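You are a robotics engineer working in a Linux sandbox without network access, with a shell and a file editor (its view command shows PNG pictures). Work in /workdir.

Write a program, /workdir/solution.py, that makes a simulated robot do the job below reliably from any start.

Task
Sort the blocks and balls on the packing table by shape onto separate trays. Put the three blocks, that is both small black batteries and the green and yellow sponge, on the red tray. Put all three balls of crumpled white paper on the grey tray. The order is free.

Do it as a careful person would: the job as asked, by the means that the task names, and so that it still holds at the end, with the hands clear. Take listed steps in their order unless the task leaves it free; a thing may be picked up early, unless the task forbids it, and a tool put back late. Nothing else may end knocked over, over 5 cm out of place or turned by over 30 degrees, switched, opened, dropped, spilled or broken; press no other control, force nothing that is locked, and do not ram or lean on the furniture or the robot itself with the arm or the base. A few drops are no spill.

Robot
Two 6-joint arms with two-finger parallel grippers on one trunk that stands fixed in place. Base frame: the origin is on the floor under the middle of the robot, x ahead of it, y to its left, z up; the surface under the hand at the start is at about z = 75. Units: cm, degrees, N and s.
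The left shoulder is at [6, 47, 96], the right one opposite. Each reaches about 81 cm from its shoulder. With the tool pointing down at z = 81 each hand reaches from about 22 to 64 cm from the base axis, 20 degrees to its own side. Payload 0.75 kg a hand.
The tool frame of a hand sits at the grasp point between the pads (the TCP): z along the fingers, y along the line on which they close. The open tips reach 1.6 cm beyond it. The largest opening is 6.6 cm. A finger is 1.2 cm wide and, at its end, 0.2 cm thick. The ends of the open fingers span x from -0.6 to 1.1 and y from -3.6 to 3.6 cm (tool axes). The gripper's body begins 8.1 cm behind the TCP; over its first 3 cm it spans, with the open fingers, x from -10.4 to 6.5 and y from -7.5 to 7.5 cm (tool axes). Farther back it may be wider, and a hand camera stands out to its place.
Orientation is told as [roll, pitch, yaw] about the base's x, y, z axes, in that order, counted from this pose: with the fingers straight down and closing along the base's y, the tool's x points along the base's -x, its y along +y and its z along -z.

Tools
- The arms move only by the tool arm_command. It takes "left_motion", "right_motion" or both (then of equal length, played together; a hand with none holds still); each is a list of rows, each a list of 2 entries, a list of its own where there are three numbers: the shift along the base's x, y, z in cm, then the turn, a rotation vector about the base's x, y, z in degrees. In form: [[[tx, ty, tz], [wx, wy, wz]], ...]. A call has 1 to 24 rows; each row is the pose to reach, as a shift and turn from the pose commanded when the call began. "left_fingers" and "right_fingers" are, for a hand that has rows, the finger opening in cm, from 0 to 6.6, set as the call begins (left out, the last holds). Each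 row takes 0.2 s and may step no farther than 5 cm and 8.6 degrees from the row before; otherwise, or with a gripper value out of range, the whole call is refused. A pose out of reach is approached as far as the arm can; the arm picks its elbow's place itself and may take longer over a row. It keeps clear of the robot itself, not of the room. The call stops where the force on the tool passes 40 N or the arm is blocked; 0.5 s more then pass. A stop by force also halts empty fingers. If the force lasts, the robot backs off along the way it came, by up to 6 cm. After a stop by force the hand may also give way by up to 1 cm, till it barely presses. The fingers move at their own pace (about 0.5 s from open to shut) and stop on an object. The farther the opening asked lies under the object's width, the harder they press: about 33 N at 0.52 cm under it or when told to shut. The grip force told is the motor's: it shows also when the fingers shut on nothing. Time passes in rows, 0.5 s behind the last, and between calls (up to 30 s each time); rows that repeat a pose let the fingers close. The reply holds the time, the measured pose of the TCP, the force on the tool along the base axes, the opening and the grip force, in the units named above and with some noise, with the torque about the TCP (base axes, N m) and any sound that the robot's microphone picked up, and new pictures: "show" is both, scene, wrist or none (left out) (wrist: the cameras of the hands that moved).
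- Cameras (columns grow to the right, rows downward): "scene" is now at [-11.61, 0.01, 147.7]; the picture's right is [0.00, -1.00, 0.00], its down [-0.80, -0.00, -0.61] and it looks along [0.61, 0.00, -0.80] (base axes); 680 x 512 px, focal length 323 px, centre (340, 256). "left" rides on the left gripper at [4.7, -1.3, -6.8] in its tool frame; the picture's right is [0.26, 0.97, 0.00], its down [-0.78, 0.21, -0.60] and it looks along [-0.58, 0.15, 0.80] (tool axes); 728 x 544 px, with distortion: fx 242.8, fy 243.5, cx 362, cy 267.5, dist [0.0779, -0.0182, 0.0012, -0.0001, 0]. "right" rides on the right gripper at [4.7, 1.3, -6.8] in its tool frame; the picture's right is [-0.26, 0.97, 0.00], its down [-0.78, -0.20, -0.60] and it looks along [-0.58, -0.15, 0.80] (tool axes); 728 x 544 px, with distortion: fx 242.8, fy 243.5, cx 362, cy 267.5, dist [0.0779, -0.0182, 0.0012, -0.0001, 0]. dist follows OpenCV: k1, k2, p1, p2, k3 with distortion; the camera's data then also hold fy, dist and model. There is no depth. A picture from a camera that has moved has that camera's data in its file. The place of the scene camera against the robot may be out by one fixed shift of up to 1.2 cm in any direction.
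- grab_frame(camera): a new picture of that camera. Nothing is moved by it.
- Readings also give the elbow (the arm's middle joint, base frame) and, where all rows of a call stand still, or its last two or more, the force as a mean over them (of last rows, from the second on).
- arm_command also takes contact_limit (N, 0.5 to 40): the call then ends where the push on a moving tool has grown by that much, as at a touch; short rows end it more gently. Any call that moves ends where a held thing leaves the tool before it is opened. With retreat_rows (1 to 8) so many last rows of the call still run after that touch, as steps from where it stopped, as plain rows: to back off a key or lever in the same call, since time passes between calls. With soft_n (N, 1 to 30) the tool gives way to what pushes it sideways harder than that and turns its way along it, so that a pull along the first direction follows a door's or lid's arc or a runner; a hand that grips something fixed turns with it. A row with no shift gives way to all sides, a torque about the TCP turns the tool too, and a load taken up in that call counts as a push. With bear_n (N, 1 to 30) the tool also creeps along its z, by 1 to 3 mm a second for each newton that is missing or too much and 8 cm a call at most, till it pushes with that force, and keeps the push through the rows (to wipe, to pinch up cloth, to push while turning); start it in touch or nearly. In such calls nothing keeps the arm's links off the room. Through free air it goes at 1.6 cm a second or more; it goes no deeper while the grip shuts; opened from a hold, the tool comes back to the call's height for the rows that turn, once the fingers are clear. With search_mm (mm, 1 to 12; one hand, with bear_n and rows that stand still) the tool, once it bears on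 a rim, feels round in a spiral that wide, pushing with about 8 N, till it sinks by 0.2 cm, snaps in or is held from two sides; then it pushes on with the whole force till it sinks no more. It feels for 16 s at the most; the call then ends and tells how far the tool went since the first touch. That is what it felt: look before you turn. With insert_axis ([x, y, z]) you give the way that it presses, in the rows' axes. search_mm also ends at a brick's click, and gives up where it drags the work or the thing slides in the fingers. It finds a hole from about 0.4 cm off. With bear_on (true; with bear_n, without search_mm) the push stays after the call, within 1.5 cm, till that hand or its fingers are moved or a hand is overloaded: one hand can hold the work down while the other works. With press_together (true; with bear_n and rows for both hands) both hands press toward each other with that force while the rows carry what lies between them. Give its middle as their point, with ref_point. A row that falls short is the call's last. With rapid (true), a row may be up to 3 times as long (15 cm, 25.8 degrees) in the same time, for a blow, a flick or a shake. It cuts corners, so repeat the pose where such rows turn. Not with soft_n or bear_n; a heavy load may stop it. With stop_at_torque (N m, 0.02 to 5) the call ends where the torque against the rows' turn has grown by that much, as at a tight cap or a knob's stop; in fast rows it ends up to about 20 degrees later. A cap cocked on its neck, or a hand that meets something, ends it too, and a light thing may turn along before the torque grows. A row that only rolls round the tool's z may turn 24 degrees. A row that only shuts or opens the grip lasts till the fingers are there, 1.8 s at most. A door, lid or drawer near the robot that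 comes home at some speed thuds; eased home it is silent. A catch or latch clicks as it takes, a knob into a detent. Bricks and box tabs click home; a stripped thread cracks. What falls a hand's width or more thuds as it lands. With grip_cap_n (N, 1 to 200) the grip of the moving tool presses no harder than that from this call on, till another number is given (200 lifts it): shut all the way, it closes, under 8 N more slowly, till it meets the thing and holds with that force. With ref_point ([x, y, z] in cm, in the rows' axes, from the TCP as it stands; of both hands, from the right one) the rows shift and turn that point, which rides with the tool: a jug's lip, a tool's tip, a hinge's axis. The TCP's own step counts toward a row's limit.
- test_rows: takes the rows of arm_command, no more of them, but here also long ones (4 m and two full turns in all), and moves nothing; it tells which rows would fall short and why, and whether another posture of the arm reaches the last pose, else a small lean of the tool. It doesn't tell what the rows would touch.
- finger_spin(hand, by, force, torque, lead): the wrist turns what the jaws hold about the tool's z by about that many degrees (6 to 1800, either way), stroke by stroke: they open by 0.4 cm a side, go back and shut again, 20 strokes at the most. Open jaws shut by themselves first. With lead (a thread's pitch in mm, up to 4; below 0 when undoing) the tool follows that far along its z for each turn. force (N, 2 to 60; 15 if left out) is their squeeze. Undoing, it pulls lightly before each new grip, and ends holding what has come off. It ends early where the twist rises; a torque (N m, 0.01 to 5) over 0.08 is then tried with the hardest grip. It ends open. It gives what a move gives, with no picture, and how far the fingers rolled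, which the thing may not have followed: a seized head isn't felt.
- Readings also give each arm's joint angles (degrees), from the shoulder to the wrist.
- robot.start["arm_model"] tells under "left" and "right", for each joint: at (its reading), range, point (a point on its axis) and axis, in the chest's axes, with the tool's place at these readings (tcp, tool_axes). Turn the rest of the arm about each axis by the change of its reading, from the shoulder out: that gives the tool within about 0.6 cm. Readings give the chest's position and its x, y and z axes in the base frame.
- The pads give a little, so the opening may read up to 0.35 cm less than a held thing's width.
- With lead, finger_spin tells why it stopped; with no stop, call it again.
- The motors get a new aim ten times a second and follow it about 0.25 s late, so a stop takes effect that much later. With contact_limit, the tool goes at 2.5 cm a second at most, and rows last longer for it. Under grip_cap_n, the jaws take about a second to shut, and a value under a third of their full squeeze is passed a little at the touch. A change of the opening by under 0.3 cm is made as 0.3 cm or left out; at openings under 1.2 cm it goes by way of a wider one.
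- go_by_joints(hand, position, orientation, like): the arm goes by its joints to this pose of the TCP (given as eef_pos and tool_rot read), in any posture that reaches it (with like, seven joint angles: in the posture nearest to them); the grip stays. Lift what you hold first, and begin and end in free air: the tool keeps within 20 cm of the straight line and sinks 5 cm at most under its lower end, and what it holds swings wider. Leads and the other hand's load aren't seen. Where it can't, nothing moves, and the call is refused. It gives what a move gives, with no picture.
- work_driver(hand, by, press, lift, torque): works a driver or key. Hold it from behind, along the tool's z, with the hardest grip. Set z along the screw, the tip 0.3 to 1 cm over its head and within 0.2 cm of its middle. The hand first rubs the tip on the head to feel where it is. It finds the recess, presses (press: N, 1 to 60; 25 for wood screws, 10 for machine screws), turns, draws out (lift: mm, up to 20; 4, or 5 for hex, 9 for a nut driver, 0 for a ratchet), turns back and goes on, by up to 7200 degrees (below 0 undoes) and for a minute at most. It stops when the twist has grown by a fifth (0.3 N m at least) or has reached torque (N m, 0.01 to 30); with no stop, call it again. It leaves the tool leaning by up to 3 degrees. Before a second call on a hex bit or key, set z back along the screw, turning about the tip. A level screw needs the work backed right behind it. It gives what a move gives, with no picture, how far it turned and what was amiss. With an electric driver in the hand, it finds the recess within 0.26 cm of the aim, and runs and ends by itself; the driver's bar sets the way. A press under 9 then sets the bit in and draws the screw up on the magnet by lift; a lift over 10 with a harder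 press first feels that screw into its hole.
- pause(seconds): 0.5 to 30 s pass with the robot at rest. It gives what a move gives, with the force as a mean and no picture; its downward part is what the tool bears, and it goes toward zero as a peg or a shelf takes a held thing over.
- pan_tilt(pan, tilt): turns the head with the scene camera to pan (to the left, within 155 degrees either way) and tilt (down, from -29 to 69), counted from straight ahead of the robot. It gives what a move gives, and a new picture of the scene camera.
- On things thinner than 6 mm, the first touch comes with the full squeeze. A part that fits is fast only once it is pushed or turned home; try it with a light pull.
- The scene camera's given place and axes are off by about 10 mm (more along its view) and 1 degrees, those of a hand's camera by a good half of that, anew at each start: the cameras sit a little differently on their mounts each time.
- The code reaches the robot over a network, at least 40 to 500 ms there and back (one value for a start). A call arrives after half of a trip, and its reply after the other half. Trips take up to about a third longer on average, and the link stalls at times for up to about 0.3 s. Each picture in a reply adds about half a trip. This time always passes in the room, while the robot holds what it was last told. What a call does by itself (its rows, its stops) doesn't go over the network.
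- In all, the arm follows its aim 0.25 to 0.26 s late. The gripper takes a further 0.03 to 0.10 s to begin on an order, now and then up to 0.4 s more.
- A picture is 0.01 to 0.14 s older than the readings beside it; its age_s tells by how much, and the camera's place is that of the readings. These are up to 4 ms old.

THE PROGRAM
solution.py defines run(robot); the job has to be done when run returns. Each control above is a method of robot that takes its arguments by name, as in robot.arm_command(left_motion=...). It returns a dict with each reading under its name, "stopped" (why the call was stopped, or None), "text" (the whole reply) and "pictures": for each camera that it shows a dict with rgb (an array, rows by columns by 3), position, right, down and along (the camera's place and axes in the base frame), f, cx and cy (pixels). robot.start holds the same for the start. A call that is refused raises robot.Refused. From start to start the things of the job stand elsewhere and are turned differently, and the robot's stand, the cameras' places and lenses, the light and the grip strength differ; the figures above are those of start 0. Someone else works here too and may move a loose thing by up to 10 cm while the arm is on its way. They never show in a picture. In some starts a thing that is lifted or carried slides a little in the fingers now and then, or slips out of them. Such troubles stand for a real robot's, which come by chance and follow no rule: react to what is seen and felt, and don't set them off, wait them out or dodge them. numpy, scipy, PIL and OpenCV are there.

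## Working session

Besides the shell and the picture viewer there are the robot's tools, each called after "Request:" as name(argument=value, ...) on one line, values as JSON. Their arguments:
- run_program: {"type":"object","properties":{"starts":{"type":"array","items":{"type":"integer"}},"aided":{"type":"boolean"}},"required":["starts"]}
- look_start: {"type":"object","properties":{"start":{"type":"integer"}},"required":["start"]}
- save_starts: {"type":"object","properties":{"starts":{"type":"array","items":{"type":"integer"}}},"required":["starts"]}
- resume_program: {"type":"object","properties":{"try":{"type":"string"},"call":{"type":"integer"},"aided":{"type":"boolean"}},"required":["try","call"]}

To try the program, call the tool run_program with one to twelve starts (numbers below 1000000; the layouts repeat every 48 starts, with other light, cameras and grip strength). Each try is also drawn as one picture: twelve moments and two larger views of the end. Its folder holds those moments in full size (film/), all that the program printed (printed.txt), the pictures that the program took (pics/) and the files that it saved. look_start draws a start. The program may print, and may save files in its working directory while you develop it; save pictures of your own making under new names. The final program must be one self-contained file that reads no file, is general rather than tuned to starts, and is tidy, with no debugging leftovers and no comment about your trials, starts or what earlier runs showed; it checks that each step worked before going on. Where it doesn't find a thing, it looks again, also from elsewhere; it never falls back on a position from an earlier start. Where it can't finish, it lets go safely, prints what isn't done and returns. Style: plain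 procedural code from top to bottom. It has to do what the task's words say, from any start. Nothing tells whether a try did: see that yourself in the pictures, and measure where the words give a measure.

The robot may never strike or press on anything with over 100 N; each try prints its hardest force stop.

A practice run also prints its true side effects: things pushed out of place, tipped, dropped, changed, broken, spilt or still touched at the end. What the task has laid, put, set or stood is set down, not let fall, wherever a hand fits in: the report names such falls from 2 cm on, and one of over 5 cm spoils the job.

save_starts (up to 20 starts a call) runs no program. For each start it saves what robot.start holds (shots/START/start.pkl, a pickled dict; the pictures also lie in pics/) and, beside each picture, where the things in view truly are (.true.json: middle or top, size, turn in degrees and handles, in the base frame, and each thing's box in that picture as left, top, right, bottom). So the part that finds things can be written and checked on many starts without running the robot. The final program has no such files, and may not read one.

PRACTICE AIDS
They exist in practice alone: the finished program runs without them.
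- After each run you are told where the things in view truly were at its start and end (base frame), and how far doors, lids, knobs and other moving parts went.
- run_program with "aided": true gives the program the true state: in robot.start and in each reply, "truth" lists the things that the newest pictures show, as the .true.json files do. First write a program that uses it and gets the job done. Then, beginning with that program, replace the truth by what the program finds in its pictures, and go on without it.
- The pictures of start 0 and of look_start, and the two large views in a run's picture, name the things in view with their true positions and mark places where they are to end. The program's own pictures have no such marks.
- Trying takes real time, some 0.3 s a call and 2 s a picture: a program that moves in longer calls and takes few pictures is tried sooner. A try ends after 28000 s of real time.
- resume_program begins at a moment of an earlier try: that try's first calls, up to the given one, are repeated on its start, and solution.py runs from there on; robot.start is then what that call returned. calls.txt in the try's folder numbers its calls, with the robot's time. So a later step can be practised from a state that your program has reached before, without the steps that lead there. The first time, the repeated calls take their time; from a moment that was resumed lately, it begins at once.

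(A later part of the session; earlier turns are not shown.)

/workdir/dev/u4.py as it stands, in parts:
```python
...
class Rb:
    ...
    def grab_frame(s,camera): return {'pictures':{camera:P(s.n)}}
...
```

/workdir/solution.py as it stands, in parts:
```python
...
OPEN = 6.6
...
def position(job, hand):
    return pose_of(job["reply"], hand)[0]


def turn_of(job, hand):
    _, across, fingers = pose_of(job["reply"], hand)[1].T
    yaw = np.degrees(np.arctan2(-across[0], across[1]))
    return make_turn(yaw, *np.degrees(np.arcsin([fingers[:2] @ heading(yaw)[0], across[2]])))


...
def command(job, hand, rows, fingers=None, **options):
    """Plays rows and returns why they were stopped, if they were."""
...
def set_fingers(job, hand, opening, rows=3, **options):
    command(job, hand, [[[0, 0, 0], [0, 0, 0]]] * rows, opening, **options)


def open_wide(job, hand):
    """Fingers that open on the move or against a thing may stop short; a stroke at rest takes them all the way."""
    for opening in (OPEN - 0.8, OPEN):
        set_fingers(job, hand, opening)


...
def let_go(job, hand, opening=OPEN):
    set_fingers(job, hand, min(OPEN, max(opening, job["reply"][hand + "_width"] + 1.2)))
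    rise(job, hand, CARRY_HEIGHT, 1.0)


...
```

Request:
run_program(starts=[1022,1023,1024,1025,1026,1027,1028,1029,1030,1031,1032,1033], aided=false)

```text
start 1022: the program ran to its end; ended at 438 s after 250 calls; force stops 0; side effects: none; picture: runs/049_start1022/film.png
truly, at the start (base frame, cm): printer battery middle [28.8, -22.8, 76.5], turned -35.0 degrees; red tray top [58.5, -13.4, 75.3], turned 98.0 degrees; printer battery middle [39.5, 6.3, 76.5], turned 14.0 degrees; sponge middle [45.2, -38.4, 76.6]; crumpled wrapper middle [26.4, 9.8, 77.0], turned -165.0 degrees; grey tray top [58.0, 11.5, 75.4], turned -90.0 degrees; paper ball middle [28.3, -8.4, 77.2], turned -145.0 degrees; paper ball middle [40.0, 31.0, 77.2], turned 96.0 degrees; green pass sticker middle [50.0, 25.1, 75.1], turned -90.0 degrees; grey tray middle [58.0, 11.5, 76.5], turned -90.0 degrees; green pass sticker middle [55.0, 25.5, 75.1], turned -80.0 degrees; sticker sheet middle [55.0, 25.5, 75.0], turned -86.0 degrees; mailer box left flap middle [60.7, -25.4, 80.8], turned to 180.1 degrees (shut 0.0, open 180.0); red tray middle [58.5, -13.4, 77.5], turned 98.0 degrees; green pass sticker middle [60.0, 25.8, 75.1], turned -70.0 degrees; long wrapped lamp middle [60.6, -32.3, 77.4], turned -89.0 degrees
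truly, at the end (base frame, cm): printer battery middle [48.3, -20.0, 76.9], turned -170.0 degrees; red tray top [58.5, -13.4, 75.3], turned 98.0 degrees; printer battery middle [59.4, -14.9, 76.9], turned -64.0 degrees; sponge middle [53.9, -10.0, 77.0]; crumpled wrapper middle [53.3, 8.2, 77.4], turned -26.0 degrees; grey tray top [57.7, 11.7, 75.4], turned -90.0 degrees; paper ball middle [61.6, 15.8, 77.7], turned -84.0 degrees; paper ball middle [52.1, 16.0, 77.7], turned 49.0 degrees; parcel scale tare button middle [48.8, 39.0, 76.9], slid to -0.0 (shut 0.0, open 0.2); mailer box right flap middle [61.7, -52.4, 82.6], turned to 152.0 degrees (shut 0.0, open 180.0); parcel scale middle [59.5, 46.5, 75.9], turned -90.0 degrees; long wrapped lamp middle [61.8, -46.2, 77.4], turned -88.0 degrees; long wrapped lamp middle [61.1, -41.5, 77.4], turned -88.0 degrees; short wrapped lamp middle [59.3, -37.3, 77.4], turned -88.0 degrees; mailer box middle [60.9, -39.2, 78.0], turned -88.0 degrees; long wrapped lamp middle [60.6, -32.3, 77.4], turned -89.0 degrees
truly, parts that move: mailer box left flap turns from 0 (shut) to 180 (open) degrees: 180.1 at the start, 180.1 to 180.1 on the way, 180.1 at the end; parcel scale tare button slides from 0 (shut) to 2 (open) mm: -0 at the start, -0 to -0 on the way, -0 at the end; mailer box right flap turns from 0 (shut) to 180 (open) degrees: 152 at the start, 152 to 152 on the way, 152 at the end; mailer box lid turns from 0 (shut) to 180 (open) degrees: 180.4 at the start, 180.4 to 180.4 on the way, 180.4 at the end
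Done: the blocks are on the red tray, the balls on the grey tray.

start 1023: the program ran to its end; ended at 589 s after 466 calls; force stops 0; side effects: none; picture: runs/049_start1023/film.png
truly, at the start (base frame, cm): printer battery middle [26.1, -14.6, 76.5], turned -153.0 degrees; red tray top [67.9, -13.5, 75.3], turned -80.0 degrees; printer battery middle [30.5, 10.8, 76.5], turned 180.0 degrees; sponge middle [39.3, -31.6, 76.6]; crumpled wrapper middle [35.9, 21.9, 77.0], turned 105.0 degrees; grey tray top [63.0, 11.5, 75.4], turned -90.0 degrees; paper ball middle [35.5, -0.7, 77.2], turned 6.0 degrees; paper ball middle [41.7, 35.2, 77.2], turned 28.0 degrees; mailer box left flap middle [65.7, -25.4, 80.8], turned to 180.1 degrees (shut 0.0, open 180.0); red tray middle [67.9, -13.5, 77.5], turned -80.0 degrees; long wrapped lamp middle [65.6, -32.3, 77.4], turned -89.0 degrees; green pass sticker middle [55.0, 25.1, 75.1], turned -90.0 degrees; short wrapped lamp middle [64.3, -37.3, 77.4], turned -88.0 degrees; grey tray middle [63.0, 11.5, 76.5], turned -90.0 degrees; mailer box middle [66.0, -39.2, 78.0], turned -88.0 degrees; green pass sticker middle [60.0, 25.5, 75.1], turned -80.0 degrees
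truly, at the end (base frame, cm): printer battery middle [56.4, -17.5, 76.9], turned 96.0 degrees; red tray top [67.9, -13.5, 75.3], turned -80.0 degrees; printer battery middle [55.2, -10.4, 76.9], turned 97.0 degrees; sponge middle [65.1, -13.8, 77.0]; crumpled wrapper middle [57.5, 7.5, 77.4], turned 153.0 degrees; grey tray top [63.0, 11.5, 75.4], turned -90.0 degrees; paper ball middle [56.3, 15.3, 77.7], turned 5.0 degrees; paper ball middle [68.0, 12.2, 77.3], turned 22.0 degrees; parcel scale tare button middle [53.7, 39.1, 76.9], slid to -0.0 (shut 0.0, open 0.2); mailer box right flap middle [66.8, -52.6, 82.6], turned to 152.1 degrees (shut 0.0, open 180.0); parcel scale middle [64.5, 46.5, 75.9], turned -90.0 degrees; long wrapped lamp middle [66.8, -46.3, 77.4], turned -87.0 degrees; short wrapped lamp middle [64.2, -37.5, 77.4], turned -87.0 degrees; long wrapped lamp middle [66.1, -41.7, 77.4], turned -87.0 degrees; mailer box middle [65.9, -39.4, 78.0], turned -87.0 degrees
truly, parts that move: mailer box left flap turns from 0 (shut) to 180 (open) degrees: 180.1 at the start, 180.1 to 180.8 on the way, 180.8 at the end; mailer box right flap turns from 0 (shut) to 180 (open) degrees: 152 at the start, 152 to 152.1 on the way, 152.1 at the end; parcel scale tare button slides from 0 (shut) to 2 (open) mm: -0 at the start, -0 to -0 on the way, -0 at the end; mailer box lid turns from 0 (shut) to 180 (open) degrees: 180.9 at the start, 180.9 to 180.9 on the way, 180.9 at the end
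Done: the blocks are on the red tray, the balls on the grey tray.

start 1024: the program ran to its end; ended at 387 s after 272 calls; force stops 0; side effects: none; picture: runs/049_start1024/film.png
truly, at the start (base frame, cm): printer battery middle [31.7, -12.9, 76.5], turned -8.0 degrees; red tray top [60.0, -10.0, 75.3], turned -90.0 degrees; printer battery middle [26.6, 14.0, 76.5], turned -136.0 degrees; sponge middle [41.0, -38.7, 76.6]; crumpled wrapper middle [41.2, 9.7, 77.0], turned 101.0 degrees; grey tray top [58.0, 11.5, 75.4], turned -90.0 degrees; paper ball middle [32.6, 1.8, 77.2], turned -76.0 degrees; paper ball middle [30.8, 29.9, 77.2], turned -123.0 degrees; green pass sticker middle [50.0, 25.1, 75.1], turned -90.0 degrees; green pass sticker middle [55.0, 25.5, 75.1], turned -80.0 degrees; sticker sheet middle [55.0, 25.5, 75.0], turned -86.0 degrees; mailer box left flap middle [60.7, -25.4, 80.8], turned to 180.1 degrees (shut 0.0, open 180.0); grey tray middle [58.0, 11.5, 76.5], turned -90.0 degrees; red tray middle [60.0, -10.0, 77.5], turned -90.0 degrees; green pass sticker middle [60.0, 25.8, 75.1], turned -70.0 degrees; long wrapped lamp middle [60.6, -32.3, 77.4], turned -89.0 degrees
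truly, at the end (base frame, cm): printer battery middle [49.8, -7.5, 76.9], turned -75.0 degrees; red tray top [60.0, -10.0, 75.3], turned -90.0 degrees; printer battery middle [48.6, -15.2, 76.9], turned 105.0 degrees; sponge middle [59.1, -12.0, 77.0]; crumpled wrapper middle [59.1, 14.2, 77.4], turned 147.0 degrees; grey tray top [58.0, 11.5, 75.4], turned -90.0 degrees; paper ball middle [51.8, 7.7, 77.7], turned -75.0 degrees; paper ball middle [50.7, 14.2, 77.7], turned -140.0 degrees; mailer box right flap middle [61.7, -52.4, 82.6], turned to 152.0 degrees (shut 0.0, open 180.0); parcel scale middle [59.5, 46.5, 75.9], turned -90.0 degrees; long wrapped lamp middle [61.8, -46.2, 77.4], turned -88.0 degrees; long wrapped lamp middle [61.1, -41.5, 77.4], turned -88.0 degrees; short wrapped lamp middle [59.3, -37.3, 77.4], turned -88.0 degrees; mailer box middle [60.9, -39.2, 78.0], turned -88.0 degrees; green pass sticker middle [50.0, 25.1, 75.1], turned -90.0 degrees; long wrapped lamp middle [60.6, -32.3, 77.4], turned -89.0 degrees
truly, parts that move: mailer box left flap turns from 0 (shut) to 180 (open) degrees: 180.1 at the start, 180.1 to 180.1 on the way, 180.1 at the end; mailer box right flap turns from 0 (shut) to 180 (open) degrees: 152 at the start, 152 to 152 on the way, 152 at the end; parcel scale tare button slides from 0 (shut) to 2 (open) mm: -0 at the start, -0 to -0 on the way, -0 at the end; mailer box lid turns from 0 (shut) to 180 (open) degrees: 180.4 at the start, 180.4 to 180.4 on the way, 180.4 at the end
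Done: the blocks are on the red tray, the balls on the grey tray.

start 1025: the program ran to its end; ended at 381 s after 227 calls; force stops 0; side effects: none; picture: runs/049_start1025/film.png
truly, at the start (base frame, cm): printer battery middle [22.9, -19.6, 76.5], turned 142.0 degrees; red tray top [60.0, -15.0, 75.3], turned -90.0 degrees; printer battery middle [37.9, -0.3, 76.5], turned -94.0 degrees; sponge middle [25.5, -41.1, 76.6]; crumpled wrapper middle [31.2, 9.6, 77.0], turned 63.0 degrees; grey tray top [58.0, 6.5, 75.4], turned -90.0 degrees; paper ball middle [29.1, -2.5, 77.2], turned -102.0 degrees; paper ball middle [27.9, 21.3, 77.2], turned 52.0 degrees; mailer box left flap middle [60.7, -30.4, 80.8], turned to 180.1 degrees (shut 0.0, open 180.0); long wrapped lamp middle [60.6, -37.3, 77.4], turned -89.0 degrees; short wrapped lamp middle [59.3, -42.3, 77.4], turned -88.0 degrees; green pass sticker middle [50.0, 20.1, 75.1], turned -90.0 degrees; mailer box middle [60.9, -44.2, 78.0], turned -88.0 degrees; red tray middle [60.0, -15.0, 77.5], turned -90.0 degrees; long wrapped lamp middle [61.1, -46.5, 77.4], turned -88.0 degrees; green pass sticker middle [55.0, 20.5, 75.1], turned -80.0 degrees
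truly, at the end (base frame, cm): printer battery middle [51.5, -21.0, 76.9], turned 83.0 degrees; red tray top [59.9, -15.2, 75.3], turned -90.0 degrees; printer battery middle [60.1, -19.4, 76.9], turned -82.0 degrees; sponge middle [50.3, -12.0, 77.0]; crumpled wrapper middle [53.5, 2.5, 77.4], turned 151.0 degrees; grey tray top [58.0, 6.5, 75.4], turned -90.0 degrees; paper ball middle [61.4, 9.2, 77.7], turned -88.0 degrees; paper ball middle [53.1, 10.5, 77.7], turned 20.0 degrees; mailer box right flap middle [61.7, -57.4, 82.6], turned to 152.0 degrees (shut 0.0, open 180.0); short wrapped lamp middle [59.3, -42.3, 77.4], turned -88.0 degrees; long wrapped lamp middle [61.1, -46.5, 77.4], turned -88.0 degrees; long wrapped lamp middle [61.8, -51.2, 77.4], turned -88.0 degrees; mailer box middle [60.9, -44.2, 78.0], turned -88.0 degrees; parcel scale middle [59.5, 41.5, 75.9], turned -90.0 degrees; long wrapped lamp middle [60.6, -37.3, 77.4], turned -89.0 degrees; mailer box left flap middle [60.7, -30.4, 80.8], turned to 180.1 degrees (shut 0.0, open 180.0)
truly, parts that move: mailer box left flap turns from 0 (shut) to 180 (open) degrees: 180.1 at the start, 180.1 to 180.1 on the way, 180.1 at the end; parcel scale tare button slides from 0 (shut) to 2 (open) mm: -0 at the start, -0 to -0 on the way, -0 at the end; mailer box right flap turns from 0 (shut) to 180 (open) degrees: 152 at the start, 152 to 152 on the way, 152 at the end; mailer box lid turns from 0 (shut) to 180 (open) degrees: 180.4 at the start, 180.4 to 180.4 on the way, 180.4 at the end
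Done: the blocks are on the red tray, the balls on the grey tray.

start 1026: the program ran to its end; ended at 439 s after 248 calls; force stops 0; side effects: none; picture: runs/049_start1026/film.png
truly, at the start (base frame, cm): printer battery middle [24.4, -15.7, 76.5], turned -76.0 degrees; red tray top [55.0, -5.0, 75.3], turned -90.0 degrees; printer battery middle [21.4, 17.0, 76.5], turned 100.0 degrees; sponge middle [30.5, -26.7, 76.6]; crumpled wrapper middle [24.0, 30.7, 77.0], turned 13.0 degrees; grey tray top [53.0, 16.5, 75.4], turned -90.0 degrees; paper ball middle [22.5, 4.0, 77.2], turned 109.0 degrees; paper ball middle [26.4, 39.8, 77.2], turned -1.0 degrees; mailer box right flap middle [56.7, -47.4, 82.6], turned to 152.0 degrees (shut 0.0, open 180.0); green pass sticker middle [45.0, 30.1, 75.1], turned -90.0 degrees; green pass sticker middle [50.0, 30.5, 75.1], turned -80.0 degrees; sticker sheet middle [50.0, 30.5, 75.0], turned -86.0 degrees; grey tray middle [53.0, 16.5, 76.5], turned -90.0 degrees; long wrapped lamp middle [56.8, -41.1, 77.4], turned -88.0 degrees; green pass sticker middle [55.0, 30.8, 75.1], turned -70.0 degrees; long wrapped lamp middle [56.1, -36.5, 77.4], turned -88.0 degrees
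truly, at the end (base frame, cm): printer battery middle [44.7, -8.9, 76.9], turned 0.0 degrees; red tray top [55.0, -5.0, 75.3], turned -90.0 degrees; printer battery middle [44.7, 0.9, 76.9], turned 177.0 degrees; sponge middle [54.2, -5.7, 77.0]; crumpled wrapper middle [56.8, 17.6, 77.4], turned 142.0 degrees; grey tray top [53.0, 16.5, 75.4], turned -90.0 degrees; paper ball middle [49.1, 20.4, 77.7], turned 79.0 degrees; paper ball middle [49.4, 12.6, 77.7], turned -40.0 degrees; mailer box right flap middle [56.7, -47.4, 82.6], turned to 152.0 degrees (shut 0.0, open 180.0); parcel scale middle [54.5, 51.5, 75.9], turned -90.0 degrees; long wrapped lamp middle [56.8, -41.1, 77.4], turned -88.0 degrees; long wrapped lamp middle [56.1, -36.5, 77.4], turned -88.0 degrees; blue bin middle [60.0, -68.2, 81.5], turned -96.0 degrees; green pass sticker middle [45.0, 30.1, 75.1], turned -90.0 degrees; short wrapped lamp middle [54.3, -32.3, 77.4], turned -88.0 degrees; mailer box middle [56.0, -34.2, 78.0], turned -88.0 degrees
truly, parts that move: mailer box right flap turns from 0 (shut) to 180 (open) degrees: 152 at the start, 152 to 152 on the way, 152 at the end; parcel scale tare button slides from 0 (shut) to 2 (open) mm: -0 at the start, -0 to -0 on the way, -0 at the end; mailer box left flap turns from 0 (shut) to 180 (open) degrees: 180.1 at the start, 180.1 to 180.1 on the way, 180.1 at the end; mailer box lid turns from 0 (shut) to 180 (open) degrees: 180.4 at the start, 180.4 to 180.4 on the way, 180.4 at the end
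Done: the blocks are on the red tray, the balls on the grey tray.

start 1027: the program ran to its end; ended at 374 s after 244 calls; force stops 0; side effects: sponge was let fall 2 cm into its place; picture: runs/049_start1027/film.png
truly, at the start (base frame, cm): printer battery middle [23.7, -3.3, 76.5], turned -132.0 degrees; red tray top [61.3, -8.6, 75.3], turned 94.0 degrees; printer battery middle [24.1, 10.6, 76.5], turned 14.0 degrees; sponge middle [32.2, -21.2, 76.6]; crumpled wrapper middle [28.4, 23.1, 77.0], turned 9.0 degrees; grey tray top [58.0, 16.5, 75.4], turned -90.0 degrees; paper ball middle [33.2, 3.4, 77.2], turned 102.0 degrees; paper ball middle [38.2, 19.0, 77.2], turned 165.0 degrees; green pass sticker middle [50.0, 30.1, 75.1], turned -90.0 degrees; mailer box left flap middle [60.7, -20.4, 80.8], turned to 180.1 degrees (shut 0.0, open 180.0); green pass sticker middle [55.0, 30.5, 75.1], turned -80.0 degrees; sticker sheet middle [55.0, 30.5, 75.0], turned -86.0 degrees; grey tray middle [58.0, 16.5, 76.5], turned -90.0 degrees; red tray middle [61.3, -8.6, 77.5], turned 94.0 degrees; parcel scale tare button middle [48.8, 44.0, 76.9], slid to -0.0 (shut 0.0, open 0.2); green pass sticker middle [60.0, 30.8, 75.1], turned -70.0 degrees
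truly, at the end (base frame, cm): printer battery middle [50.1, -11.8, 76.9], turned 108.0 degrees; red tray top [61.3, -8.6, 75.3], turned 94.0 degrees; printer battery middle [50.3, -3.5, 76.9], turned -73.0 degrees; sponge middle [58.3, -8.1, 77.0]; crumpled wrapper middle [54.0, 12.5, 77.4], turned -3.0 degrees; grey tray top [58.0, 16.5, 75.4], turned -90.0 degrees; paper ball middle [60.1, 19.0, 77.7], turned 83.0 degrees; paper ball middle [52.4, 19.0, 77.7], turned 159.0 degrees; mailer box right flap middle [61.7, -47.4, 82.6], turned to 152.0 degrees (shut 0.0, open 180.0); parcel scale middle [59.5, 51.5, 75.9], turned -90.0 degrees; green pass sticker middle [50.0, 30.1, 75.1], turned -90.0 degrees; long wrapped lamp middle [61.8, -41.2, 77.4], turned -88.0 degrees; long wrapped lamp middle [61.1, -36.5, 77.4], turned -88.0 degrees; green pass sticker middle [55.0, 30.5, 75.1], turned -80.0 degrees; sticker sheet middle [55.0, 30.5, 75.0], turned -86.0 degrees; blue bin middle [64.9, -68.2, 81.5], turned -96.0 degrees
truly, parts that move: mailer box left flap turns from 0 (shut) to 180 (open) degrees: 180.1 at the start, 180.1 to 180.1 on the way, 180.1 at the end; parcel scale tare button slides from 0 (shut) to 2 (open) mm: -0 at the start, -0 to -0 on the way, -0 at the end; mailer box right flap turns from 0 (shut) to 180 (open) degrees: 152 at the start, 152 to 152 on the way, 152 at the end; mailer box lid turns from 0 (shut) to 180 (open) degrees: 180.4 at the start, 180.4 to 180.4 on the way, 180.4 at the end
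Done: the blocks are on the red tray, the balls on the grey tray.

start 1028: the program ran to its end; ended at 407 s after 254 calls; force stops 0; side effects: none; picture: runs/049_start1028/film.png
truly, at the start (base frame, cm): printer battery middle [22.7, -11.2, 76.5], turned 109.0 degrees; red tray top [60.0, -5.0, 75.3], turned -90.0 degrees; printer battery middle [27.7, 8.3, 76.5], turned 147.0 degrees; sponge middle [30.4, -32.3, 76.6]; crumpled wrapper middle [35.9, 16.7, 77.0], turned -85.0 degrees; grey tray top [58.0, 16.5, 75.4], turned -90.0 degrees; paper ball middle [32.5, -1.1, 77.2], turned 28.0 degrees; paper ball middle [31.4, 39.8, 77.2], turned -158.0 degrees; green pass sticker middle [50.0, 30.1, 75.1], turned -90.0 degrees; green pass sticker middle [55.0, 30.5, 75.1], turned -80.0 degrees; sticker sheet middle [55.0, 30.5, 75.0], turned -86.0 degrees; grey tray middle [58.0, 16.5, 76.5], turned -90.0 degrees; green pass sticker middle [60.0, 30.8, 75.1], turned -70.0 degrees; mailer box left flap middle [60.7, -20.4, 80.8], turned to 180.1 degrees (shut 0.0, open 180.0); red tray middle [60.0, -5.0, 77.5], turned -90.0 degrees; marker pen middle [71.0, 32.0, 75.9], turned -70.0 degrees
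truly, at the end (base frame, cm): printer battery middle [49.5, -9.5, 76.9], turned -100.0 degrees; red tray top [60.0, -5.0, 75.3], turned -90.0 degrees; printer battery middle [49.7, 0.8, 76.9], turned 179.0 degrees; sponge middle [57.7, -4.4, 77.0]; crumpled wrapper middle [53.7, 14.4, 77.4], turned 18.0 degrees; grey tray top [57.9, 16.7, 75.4], turned -89.0 degrees; paper ball middle [59.6, 21.6, 77.7], turned 11.0 degrees; paper ball middle [52.7, 22.0, 77.7], turned 139.0 degrees; mailer box right flap middle [61.7, -47.4, 82.6], turned to 152.0 degrees (shut 0.0, open 180.0); parcel scale middle [59.5, 51.5, 75.9], turned -90.0 degrees; green pass sticker middle [50.0, 30.1, 75.1], turned -90.0 degrees; long wrapped lamp middle [61.8, -41.2, 77.4], turned -88.0 degrees; long wrapped lamp middle [61.1, -36.5, 77.4], turned -88.0 degrees; green pass sticker middle [55.0, 30.5, 75.1], turned -80.0 degrees; sticker sheet middle [55.0, 30.5, 75.0], turned -86.0 degrees; blue bin middle [64.9, -68.2, 81.5], turned -96.0 degrees
truly, parts that move: mailer box left flap turns from 0 (shut) to 180 (open) degrees: 180.1 at the start, 180.1 to 180.1 on the way, 180.1 at the end; mailer box right flap turns from 0 (shut) to 180 (open) degrees: 152 at the start, 152 to 152 on the way, 152 at the end; parcel scale tare button slides from 0 (shut) to 2 (open) mm: -0 at the start, -0 to -0 on the way, -0 at the end
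Done: the blocks are on the red tray, the balls on the grey tray.

start 1029: the program ran to its end; ended at 381 s after 266 calls; force stops 0; side effects: none; picture: runs/049_start1029/film.png
truly, at the start (base frame, cm): printer battery middle [23.2, -16.4, 76.5], turned 34.0 degrees; red tray top [60.0, -5.0, 75.3], turned -90.0 degrees; printer battery middle [28.2, 16.6, 76.5], turned 124.0 degrees; sponge middle [35.7, -26.1, 76.6]; crumpled wrapper middle [41.3, 16.1, 77.0], turned -98.0 degrees; grey tray top [58.0, 16.5, 75.4], turned -90.0 degrees; paper ball middle [30.2, 7.3, 77.2], turned 5.0 degrees; paper ball middle [37.9, 39.9, 77.2], turned -23.0 degrees; green pass sticker middle [50.0, 30.1, 75.1], turned -90.0 degrees; green pass sticker middle [55.0, 30.5, 75.1], turned -80.0 degrees; sticker sheet middle [55.0, 30.5, 75.0], turned -86.0 degrees; grey tray middle [58.0, 16.5, 76.5], turned -90.0 degrees; parcel scale tare button middle [48.8, 44.0, 76.9], slid to -0.0 (shut 0.0, open 0.2); green pass sticker middle [60.0, 30.8, 75.1], turned -70.0 degrees; marker pen middle [71.0, 32.0, 75.9], turned -70.0 degrees; parcel scale middle [59.5, 51.5, 75.9], turned -90.0 degrees
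truly, at the end (base frame, cm): printer battery middle [50.5, -0.9, 76.9], turned -72.0 degrees; red tray top [60.0, -5.0, 75.3], turned -90.0 degrees; printer battery middle [49.3, -9.5, 76.9], turned -177.0 degrees; sponge middle [58.0, -6.8, 77.0]; crumpled wrapper middle [53.7, 13.1, 77.4], turned 173.0 degrees; grey tray top [58.0, 16.5, 75.4], turned -90.0 degrees; paper ball middle [52.7, 20.7, 77.7], turned 2.0 degrees; paper ball middle [61.9, 20.0, 77.7], turned -53.0 degrees; mailer box right flap middle [61.7, -47.4, 82.6], turned to 152.0 degrees (shut 0.0, open 180.0); parcel scale middle [59.5, 51.5, 75.9], turned -90.0 degrees; long wrapped lamp middle [61.8, -41.2, 77.4], turned -88.0 degrees; green pass sticker middle [50.0, 30.1, 75.1], turned -90.0 degrees; long wrapped lamp middle [61.1, -36.5, 77.4], turned -88.0 degrees; short wrapped lamp middle [59.3, -32.3, 77.4], turned -88.0 degrees; blue bin middle [64.9, -68.2, 81.5], turned -96.0 degrees; mailer box middle [60.9, -34.2, 78.0], turned -88.0 degrees
truly, parts that move: parcel scale tare button slides from 0 (shut) to 2 (open) mm: -0 at the start, -0 to -0 on the way, -0 at the end; mailer box left flap turns from 0 (shut) to 180 (open) degrees: 180.1 at the start, 180.1 to 180.1 on the way, 180.1 at the end; mailer box right flap turns from 0 (shut) to 180 (open) degrees: 152 at the start, 152 to 152 on the way, 152 at the end
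Done: the blocks are on the red tray, the balls on the grey tray.

start 1030: the program ran to its end; ended at 388 s after 270 calls; force stops 0; side effects: none; picture: runs/049_start1030/film.png
truly, at the start (base frame, cm): printer battery middle [29.8, -12.1, 76.5], turned -177.0 degrees; red tray top [60.0, -10.0, 75.3], turned -90.0 degrees; printer battery middle [38.0, 14.7, 76.5], turned 139.0 degrees; sponge middle [38.4, -37.2, 76.6]; crumpled wrapper middle [29.8, 14.2, 77.0], turned 81.0 degrees; grey tray top [58.0, 11.5, 75.4], turned -90.0 degrees; paper ball middle [26.1, 0.3, 77.2], turned -132.0 degrees; paper ball middle [37.8, 40.0, 77.2], turned 56.0 degrees; green pass sticker middle [50.0, 25.1, 75.1], turned -90.0 degrees; green pass sticker middle [55.0, 25.5, 75.1], turned -80.0 degrees; sticker sheet middle [55.0, 25.5, 75.0], turned -86.0 degrees; grey tray middle [58.0, 11.5, 76.5], turned -90.0 degrees; green pass sticker middle [60.0, 25.8, 75.1], turned -70.0 degrees
truly, at the end (base frame, cm): printer battery middle [49.2, -13.6, 76.9], turned 178.0 degrees; red tray top [60.0, -10.0, 75.3], turned -90.0 degrees; printer battery middle [49.9, -4.5, 76.9], turned 103.0 degrees; sponge middle [58.0, -12.6, 77.0]; crumpled wrapper middle [53.1, 8.9, 77.4], turned -7.0 degrees; grey tray top [58.0, 11.5, 75.4], turned -90.0 degrees; paper ball middle [52.7, 15.6, 77.7], turned -142.0 degrees; paper ball middle [59.3, 15.9, 77.7], turned 16.0 degrees; mailer box right flap middle [61.7, -52.4, 82.6], turned to 152.0 degrees (shut 0.0, open 180.0); parcel scale middle [59.5, 46.5, 75.9], turned -90.0 degrees; long wrapped lamp middle [61.8, -46.2, 77.4], turned -88.0 degrees; long wrapped lamp middle [61.1, -41.5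, 77.4], turned -88.0 degrees; short wrapped lamp middle [59.3, -37.3, 77.4], turned -88.0 degrees; mailer box middle [60.9, -39.2, 78.0], turned -88.0 degrees; long wrapped lamp middle [60.6, -32.3, 77.4], turned -89.0 degrees; green pass sticker middle [50.0, 25.1, 75.1], turned -90.0 degrees
truly, parts that move: mailer box right flap turns from 0 (shut) to 180 (open) degrees: 152 at the start, 152 to 152 on the way, 152 at the end; mailer box left flap turns from 0 (shut) to 180 (open) degrees: 180.1 at the start, 180.1 to 180.1 on the way, 180.1 at the end; parcel scale tare button slides from 0 (shut) to 2 (open) mm: -0 at the start, -0 to -0 on the way, -0 at the end; mailer box lid turns from 0 (shut) to 180 (open) degrees: 180.4 at the start, 180.4 to 180.4 on the way, 180.4 at the end
Done: the blocks are on the red tray, the balls on the grey tray.

start 1031: the program ran to its end; ended at 385 s after 247 calls; force stops 0; side effects: none; picture: runs/049_start1031/film.png
truly, at the start (base frame, cm): printer battery middle [27.9, -22.2, 76.5], turned 61.0 degrees; red tray top [60.0, -10.0, 75.3], turned -90.0 degrees; printer battery middle [25.7, 8.3, 76.5], turned 43.0 degrees; sponge middle [32.8, -36.6, 76.6]; crumpled wrapper middle [40.3, 18.5, 77.0], turned -100.0 degrees; grey tray top [58.0, 11.5, 75.4], turned -90.0 degrees; paper ball middle [34.5, -4.0, 77.2], turned -21.0 degrees; paper ball middle [32.6, 19.6, 77.2], turned 7.0 degrees; green pass sticker middle [50.0, 25.1, 75.1], turned -90.0 degrees; grey tray middle [58.0, 11.5, 76.5], turned -90.0 degrees; mailer box left flap middle [60.7, -25.4, 80.8], turned to 180.1 degrees (shut 0.0, open 180.0); red tray middle [60.0, -10.0, 77.5], turned -90.0 degrees; green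 pass sticker middle [55.0, 25.5, 75.1], turned -80.0 degrees; sticker sheet middle [55.0, 25.5, 75.0], turned -86.0 degrees; green pass sticker middle [60.0, 25.8, 75.1], turned -70.0 degrees; parcel scale tare button middle [48.8, 39.0, 76.9], slid to -0.0 (shut 0.0, open 0.2)
truly, at the end (base frame, cm): printer battery middle [49.5, -14.5, 76.9], turned -180.0 degrees; red tray top [60.0, -10.0, 75.3], turned -90.0 degrees; printer battery middle [50.8, -5.5, 76.9], turned -60.0 degrees; sponge middle [58.7, -12.6, 77.0]; crumpled wrapper middle [54.9, 8.3, 77.4], turned -16.0 degrees; grey tray top [58.0, 11.5, 75.4], turned -90.0 degrees; paper ball middle [60.3, 15.0, 77.7], turned -13.0 degrees; paper ball middle [52.4, 15.8, 77.7], turned -3.0 degrees; parcel scale tare button middle [48.8, 39.0, 76.9], slid to -0.0 (shut 0.0, open 0.2); mailer box right flap middle [61.7, -52.4, 82.6], turned to 152.0 degrees (shut 0.0, open 180.0); parcel scale middle [59.5, 46.5, 75.9], turned -90.0 degrees; long wrapped lamp middle [61.8, -46.2, 77.4], turned -88.0 degrees; long wrapped lamp middle [61.1, -41.5, 77.4], turned -88.0 degrees; short wrapped lamp middle [59.3, -37.3, 77.4], turned -88.0 degrees; mailer box middle [60.9, -39.2, 78.0], turned -88.0 degrees; green pass sticker middle [50.0, 25.1, 75.1], turned -90.0 degrees
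truly, parts that move: mailer box left flap turns from 0 (shut) to 180 (open) degrees: 180.1 at the start, 180.1 to 180.1 on the way, 180.1 at the end; parcel scale tare button slides from 0 (shut) to 2 (open) mm: -0 at the start, -0 to -0 on the way, -0 at the end; mailer box right flap turns from 0 (shut) to 180 (open) degrees: 152 at the start, 152 to 152 on the way, 152 at the end; mailer box lid turns from 0 (shut) to 180 (open) degrees: 180.4 at the start, 180.4 to 180.4 on the way, 180.4 at the end
Done: the blocks are on the red tray, the balls on the grey tray.

start 1032: the program ran to its end; ended at 491 s after 351 calls; force stops 0; side effects: none; picture: runs/049_start1032/film.png
truly, at the start (base frame, cm): printer battery middle [22.1, -16.9, 76.5], turned 110.0 degrees; red tray top [60.0, -15.0, 75.3], turned -90.0 degrees; printer battery middle [26.1, 5.6, 76.5], turned 119.0 degrees; sponge middle [37.6, -46.0, 76.6]; crumpled wrapper middle [39.3, 8.0, 77.0], turned -92.0 degrees; grey tray top [58.0, 6.5, 75.4], turned -90.0 degrees; paper ball middle [37.7, -2.4, 77.2], turned -82.0 degrees; paper ball middle [37.4, 33.8, 77.2], turned -48.0 degrees; mailer box right flap middle [61.7, -57.4, 82.6], turned to 152.0 degrees (shut 0.0, open 180.0); short wrapped lamp middle [59.3, -42.3, 77.4], turned -88.0 degrees; long wrapped lamp middle [61.1, -46.5, 77.4], turned -88.0 degrees; mailer box middle [61.0, -44.2, 78.0], turned -88.0 degrees; long wrapped lamp middle [61.8, -51.1, 77.4], turned -88.0 degrees; long wrapped lamp middle [60.6, -37.3, 77.4], turned -89.0 degrees; mailer box left flap middle [60.7, -30.4, 80.8], turned to 180.1 degrees (shut 0.0, open 180.0); green pass sticker middle [50.0, 20.1, 75.1], turned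 -90.0 degrees
truly, at the end (base frame, cm): printer battery middle [52.2, -10.4, 76.9], turned -73.0 degrees; red tray top [60.0, -15.0, 75.3], turned -90.0 degrees; printer battery middle [49.6, -19.2, 76.9], turned 177.0 degrees; sponge middle [58.5, -17.4, 77.0]; crumpled wrapper middle [62.4, 9.6, 77.4], turned -27.0 degrees; grey tray top [58.0, 6.5, 75.4], turned -90.0 degrees; paper ball middle [52.7, 3.5, 77.7], turned -61.0 degrees; paper ball middle [52.2, 11.5, 77.7], turned -94.0 degrees; mailer box right flap middle [61.7, -57.4, 82.6], turned to 152.0 degrees (shut 0.0, open 180.0); short wrapped lamp middle [59.3, -42.3, 77.4], turned -88.0 degrees; long wrapped lamp middle [61.1, -46.5, 77.4], turned -88.0 degrees; long wrapped lamp middle [61.8, -51.1, 77.4], turned -88.0 degrees; parcel scale middle [59.5, 41.5, 75.9], turned -90.0 degrees; mailer box middle [61.0, -44.2, 78.0], turned -88.0 degrees; long wrapped lamp middle [60.6, -37.3, 77.4], turned -89.0 degrees; mailer box left flap middle [60.7, -30.4, 80.8], turned to 180.1 degrees (shut 0.0, open 180.0)
truly, parts that move: mailer box right flap turns from 0 (shut) to 180 (open) degrees: 152 at the start, 152 to 152 on the way, 152 at the end; mailer box left flap turns from 0 (shut) to 180 (open) degrees: 180.1 at the start, 180.1 to 180.1 on the way, 180.1 at the end; mailer box lid turns from 0 (shut) to 180 (open) degrees: 180.4 at the start, 180.4 to 180.4 on the way, 180.4 at the end; parcel scale tare button slides from 0 (shut) to 2 (open) mm: -0 at the start, -0 to -0 on the way, -0 at the end
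Done: the blocks are on the red tray, the balls on the grey tray.

start 1033: the program ran to its end; ended at 473 s after 255 calls; force stops 0; side effects: sponge was let fall 2 cm into its place; picture: runs/049_start1033/film.png
truly, at the start (base frame, cm): printer battery middle [29.8, -3.8, 76.5], turned -94.0 degrees; red tray top [65.0, 0.0, 75.3], turned -90.0 degrees; printer battery middle [30.4, 16.0, 76.5], turned -158.0 degrees; sponge middle [29.2, -21.7, 76.6]; crumpled wrapper middle [45.4, 36.0, 77.0], turned 87.0 degrees; grey tray top [63.0, 21.5, 75.4], turned -90.0 degrees; paper ball middle [33.1, 4.0, 77.2], turned 73.0 degrees; paper ball middle [36.3, 40.9, 77.2], turned -128.0 degrees; green pass sticker middle [55.0, 35.1, 75.1], turned -90.0 degrees; grey tray middle [63.0, 21.5, 76.5], turned -90.0 degrees; green pass sticker middle [60.0, 35.5, 75.1], turned -80.0 degrees; sticker sheet middle [60.0, 35.5, 75.0], turned -86.0 degrees; green pass sticker middle [65.0, 35.8, 75.1], turned -70.0 degrees
truly, at the end (base frame, cm): printer battery middle [50.7, -4.6, 76.9], turned -4.0 degrees; red tray top [62.7, -0.9, 75.3], turned -91.0 degrees; printer battery middle [50.8, 4.2, 76.9], turned -96.0 degrees; sponge middle [59.3, -2.0, 77.0]; crumpled wrapper middle [57.6, 17.5, 77.4], turned 173.0 degrees; grey tray top [63.0, 21.5, 75.4], turned -90.0 degrees; paper ball middle [56.4, 24.1, 77.7], turned 93.0 degrees; paper ball middle [65.4, 24.6, 77.7], turned -152.0 degrees; green pass sticker middle [55.0, 35.1, 75.1], turned -90.0 degrees; mailer box right flap middle [66.7, -42.4, 82.6], turned to 152.0 degrees (shut 0.0, open 180.0); parcel scale middle [64.5, 56.5, 75.9], turned -90.0 degrees; green pass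 sticker middle [60.0, 35.5, 75.1], turned -80.0 degrees; sticker sheet middle [60.0, 35.5, 75.0], turned -86.0 degrees
truly, parts that move: mailer box right flap turns from 0 (shut) to 180 (open) degrees: 152 at the start, 152 to 152 on the way, 152 at the end; mailer box left flap turns from 0 (shut) to 180 (open) degrees: 180.1 at the start, 180.1 to 180.1 on the way, 180.1 at the end; parcel scale tare button slides from 0 (shut) to 2 (open) mm: -0 at the start, -0 to -0 on the way, -0 at the end
Done: the blocks are on the red tray, the balls on the grey tray.
```

```bash
cd /workdir && cat dev/wrap.py | head -80; cat dev/slide_line.txt; for s in 1023 1027 1033 1032; do echo $s $(ls runs/049_start$s/pics/*.png | xargs -n1 basename | sed 's/.png//;s/_scene/S/;s/_left/L/;s/_right/R/' | tr '\n' ' '); done
```

```text
# ---- development logging
import pickle as _pickle, traceback as _tb
_run=run; _LOG=[]; _TXT=[]
def _say(*a): _TXT.append(' '.join(str(x) for x in a))
def _r(v,n=1): return np.round(np.array(v,float),n).tolist()
class _Robot:
    def __init__(s,r): s._r=r; s.start=r.start; s.Refused=r.Refused; s.n=0; s.last=r.start; s._keep('start',{},r.start)
    def _keep(s,name,k,rep):
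        d={a:b for a,b in rep.items() if a not in('pictures',)}
        d['pictures']={c:{**{a:b for a,b in p.items() if a!='rgb'},'png':cv2.imencode('.png',p['rgb'])[1]} for c,p in rep.get('pictures',{}).items()}
        _LOG.append((name,k,d))
    def __getattr__(s,name):
        def f(**k):
            rep=getattr(s._r,name)(**k); s.n+=1; s._keep(name,k,rep)
            if name=='arm_command':
                h='left' if 'left_motion' in k else 'right'; m=k[h+'_motion']
                _say(f'  #{len(_LOG)-1}',h[0],len(m),_r(m[-1][0]),{a:b for a,b in k.items() if 'motion' not in a} or '','->',_r(rep[h+'_eef_pos'],2),_r(turn_of({'reply':rep},h),0),'F',_r(rep[h+'_wrist_force'],0),'w',rep[h+'_width'],rep[h+'_grasp_force'],rep['stopped'] or '',[l for l in rep['text'].split('\n') if 'sound' in l.lower() or 'heard' in l.lower()] or '')
            else: _say(f'  #{len(_LOG)-1}',name,k)
            return rep
        return f
def _th(t): return t and f"{t['kind']}{_r(t['at'],2)}y{wrap(t['yaw'],180):.0f} s{t['sure']:.1f} v{t['shown']:.2f} c{t['covered']:.0f}/{t['clash']:.0f}"
def _hook(name,fmt):
    g=globals()[name]
    def f(*a,**k):
        o=g(*a,**k); _say(name.upper(),fmt(o,a)); return o
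    globals()[name]=f
_hook('plan',lambda w,a:w and f"{_th(w['thing'])} {w['hand']} via={w['via']} o{w['offset']} cost {w['cost']:.1f} grip {_r(w['grip'],0)} put {_r(w['put'][0])} {_r(w['put'][1],0)}")
_hook('sight',lambda t,a:_th(t))
_sv=lambda o,a:o and ({n:_r([*t['at'],t['yaw']]) for n,t in o['trays'].items()},len(o['fixed']),'todo',[_th(t) for t in o['todo']],'done',[_th(t) for t in o['done']])
_hook('survey',_sv); _hook('search',_sv)
_hook('fit_mount',lambda o,a:_r(o,2))
_hook('align_scene',lambda o,a:(o,_r(scene_shift(a[0]),2)))
_hook('realign_scene',lambda o,a:(_r(a[0]['shifts'][-1],2),_r(scene_shift(a[0]),2),_r(a[1]['put'][0],2)))
_hook('home_in',lambda o,a:o and (_r(o[0]['at'],2),_r(o[1],0)))
def _true(job,hand):
    t=[t for t in _LOG[-1][2].get('truth',[]) if t['name']=='sponge']
    return t and (t[0]['centre'],round(measure(np.array(t[0]['corners'])[:,:2])[1]),t[0]['top_z'])
_hook('sink',lambda o,a:round(o,2)); _hook('carry',lambda o,a:o)
_hook('take',lambda o,a:o and (_r(o[0],2),_r(o[1],0))); _hook('set_down',lambda o,a:o)
def run(robot):
    try: _run(_Robot(robot))
    except Exception: _say(_tb.format_exc()); print(_tb.format_exc()[-600:])
    _pickle.dump(_LOG,open('log.pkl','wb')); open('trace.txt','w').write('\n'.join(_TXT)+'\n')
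        _say("SLIDE", way, _r([ahead, aside, wrap(turn[0] - turn_of(job, hand)[0]), aim, 0, (sponge["at"] - before["at"]) @ inward[:2], sponge["top"] - position(job, hand)[2]], 2), _r([sponge["covered"], sponge["clash"]]), _true(job, hand))
1023 000L 000R 000S 004S 005S 007L 010L 014R 016R 020S 025L 029L 061S 066L 069L 101S 106L 108L 138S 142R 146R 175S 179R 181R 208S 212R 215R 225R 227R 229R 231R 235R 239R 241R 243R 245R 247R 249R 251R 258R 267R 269R 274R 279R 290R 296R 299R 304R 309R 314R 317R 321R 325R 330R 334R 339R 342R 344R 346R 348R 350R 353R 358S 363R 366R 377R 380R 382R 384R 386R 388R 390R 393R 395R 401R 405R 409R 411R 413R 416R 418R 422R 424R 426R 428R 433R 436R 441R 443R 445R 447R 449R 453R 455R 459R 462R 464R 466R 468R 470R 473R 479R 510S
1027 000L 000R 000S 004S 005S 007L 010L 015R 017R 021S 025L 027L 059S 063L 065L 097S 102R 104R 132S 136L 140L 169S 174R 178R 204S 208R 210R 221R 223R 225R 227R 230R 232R 236R 238R 240R 242R 245R 247R 279S
1033 000L 000R 000S 004S 005S 007L 010L 015R 018R 022S 027L 030L 062S 067L 070L 101S 104L 107L 136S 141R 145R 175S 179L 182L 209S 213R 215R 224R 226R 231R 235R 243R 245R 250R 254R 256R 258R 263R 293S
1032 000L 000R 000S 005S 006S 008L 011L 015R 017R 021S 025L 027L 062S 066R 070R 100S 103R 106R 116R 119R 130R 132R 136R 138R 142R 148R 150R 154R 156R 158R 169R 171R 179R 182R 186R 188R 190R 194R 204R 207R 211R 217R 220R 222R 224R 230R 234R 236R 238R 240R 243R 246R 250R 252R 254R 256R 258R 260R 291S 294L 296L 324S 329R 331R 359S 362L 364L 392S
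```

View /workdir/runs/049_start1023/film.png

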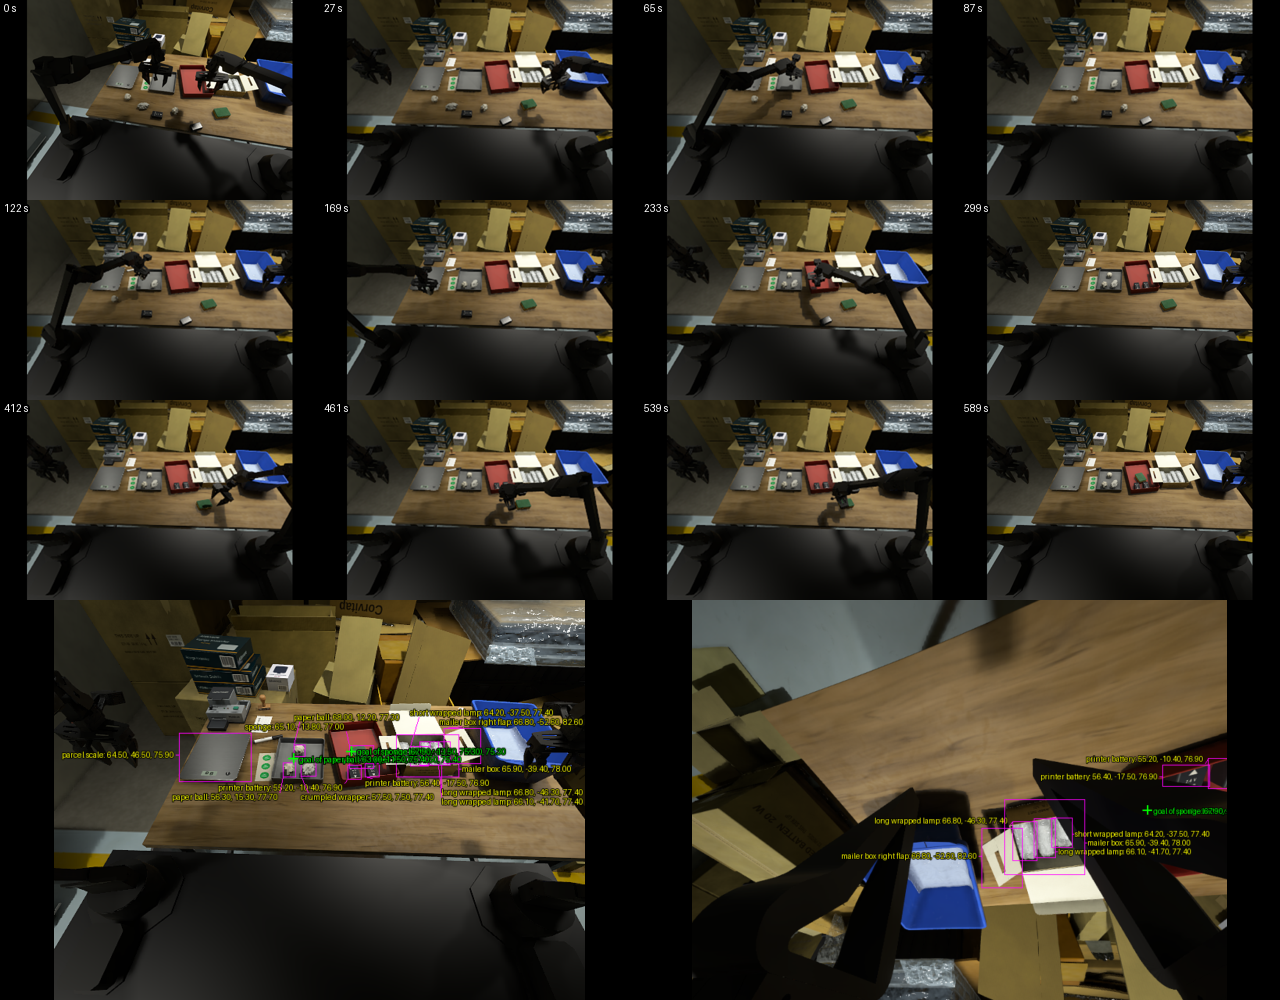

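```bash
cd /workdir && for s in 1027 1033; do echo $s; tail -34 runs/049_start$s/calls.txt | awk '{printf "%s:%.1f%s  ", $1, $2-p, ($4=="grab_frame"?"G":""); p=$2} END{print ""}'; done; ls runs | tail -70 | tr '\n' ' '; cat dev/x6.py | head -70
```

```text
1027
211:330.4  212:0.2G  213:1.5  214:0.2G  215:3.6  216:1.9  217:0.9  218:1.9  219:2.4  220:1.3  221:1.2  222:1.3  223:1.3  224:1.4  225:1.2  226:1.3  227:1.1  228:0.8  229:0.9  230:0.9  231:0.8  232:0.9  233:0.9  234:1.9  235:0.9  236:0.8  237:1.5  238:1.7  239:1.3  240:1.8  241:1.1  242:1.9  243:2.4  244:0.2G  
1033
222:414.7G  223:2.0  224:1.2  225:1.2  226:1.2  227:0.5G  228:4.4  229:2.2  230:1.2  231:3.8  232:2.7  233:1.6  234:1.6  235:1.6  236:1.5  237:1.7  238:1.5  239:1.2  240:1.2  241:1.2  242:1.2  243:1.2  244:1.2  245:2.3  246:1.3  247:1.2  248:2.5  249:2.7  250:1.5  251:2.0  252:1.4  253:2.2  254:3.2  255:0.5G  
036_start223 037_start224 038_start242 038_start250 038_start265 038_start272 038_start276 038_start281 038_start283 038_start287 039_start265 040_start265 041_start265 042_start155 042_start212 042_start216 042_start276 043_start15 043_start223 043_start242 043_start265 044_start242 044_start265 044_start301 044_start310 044_start318 044_start327 044_start333 044_start344 045_start1000 045_start1001 045_start1002 045_start1003 045_start1004 045_start1005 045_start1006 045_start1007 045_start1008 045_start1009 046_start1001 046_start1003 046_start1004 047_start1004 047_start402 047_start417 047_start431 048_start1010 048_start1011 048_start1012 048_start1013 048_start1014 048_start1015 048_start1016 048_start1017 048_start1018 048_start1019 048_start1020 048_start1021 049_start1022 049_start1023 049_start1024 049_start1025 049_start1026 049_start1027 049_start1028 049_start1029 049_start1030 049_start1031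 049_start1032 049_start1033 
def plan(view):
    s=[t for t in view['todo'] if t['kind']=='sponge']
    if not s: return None
    thing=s[0]; thing['tried']=[]; boxes=obstacles(view,thing); rng=np.random.default_rng(int(1000*abs(thing['at']).sum()))
    for n in range(400):
        hand=rng.choice(list(HANDS)); offset=-END_GRIP if rng.random()<0.15 else END_GRIP
        costs,turns=grip_options(hand,offset,thing,boxes); i=rng.integers(5,21) if offset>0 else rng.integers(3,7)
        if costs[i]>(2.5 if n<200 else 8)+(LEANS[i]/22)**2: continue
        if n<150 and abs(wrap(turns[i][0]-bearing(hand,thing['at']),180))<45: continue
        xy,turn,cost=put_options(hand,offset,'sponge',grid(30,43,-30,31,2.).reshape(-1,2),np.arange(-180,180,15),boxes,3.5)
        tw=np.abs(wrap(turn[:,0]-bearing(hand,xy)))
        ok=np.nonzero((cost-(tw/22)**2<3)&(tw>50)&(tw<110))[0]
        if not len(ok): continue
        j=rng.choice(ok); t=turn[j].copy(); t[1]=max(LEANS[i]+rng.uniform(0,8),0)
        if not strain(hand,at_height(short_of(xy[j],t[0],offset),CARRY_HEIGHT),t)<1: continue
        w={"thing":thing,"hand":str(hand),"offset":offset,"cost":costs[i],"floor":0.0,"via":(hand,offset),"grip":turns[i],"put":(xy[j],t)}
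        _say('PLAN',f"{_th(thing)} {hand} o{offset} twist {wrap(turns[i][0]-bearing(hand,thing['at'])):.0f} grip {_r(w['grip'],0)} put {_r(w['put'][0])} {_r(w['put'][1],0)}"); return w
ROUNDS=8
```

```bash
cd /workdir && cat > dev/x9.py <<'E'


def run(robot):
    job = {"robot": robot, "reply": robot.start, "grips": {"left": False, "right": True}}
    hand = "right"
    def show(tag, pic=True):
        r = job["reply"]; t = ""
        if pic:
            t = [(x.get("centre"), x.get("top_z"), np.round(x.get("corners"), 1).tolist()) for x in robot.grab_frame(camera="scene").get("truth", []) + robot.grab_frame(camera=hand).get("truth", []) if x["name"] == "sponge"][:1]
            t = t and t[0][:2]
        print(tag, np.round(r[hand + "_eef_pos"], 2).tolist(), np.round(turn_of(job, hand)).tolist(), "F", np.round(r[hand + "_wrist_force"]).tolist(), "w", r[hand + "_width"], t)
    def creep_up(height):
        for _ in range(10):
            climb = height - position(job, hand)[2]
            if climb < 0.35:
                break
            command(job, hand, [[[0, 0, min(climb, 0.8)], [0, 0, 0]]]); show("creep", False)
    show("rest")
    rest = position(job, hand)[2]
    creep_up(rest + 1.15); show("up")
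    set_fingers(job, hand, OPEN); show("open")
    creep_up(rest + 2.6); show("up2")
    open_wide(job, hand); show("wide")
    let_go(job, hand); show("gone")
E
cat old10/solution.py dev/x9.py > solution.py
```

```text
(no output)
```

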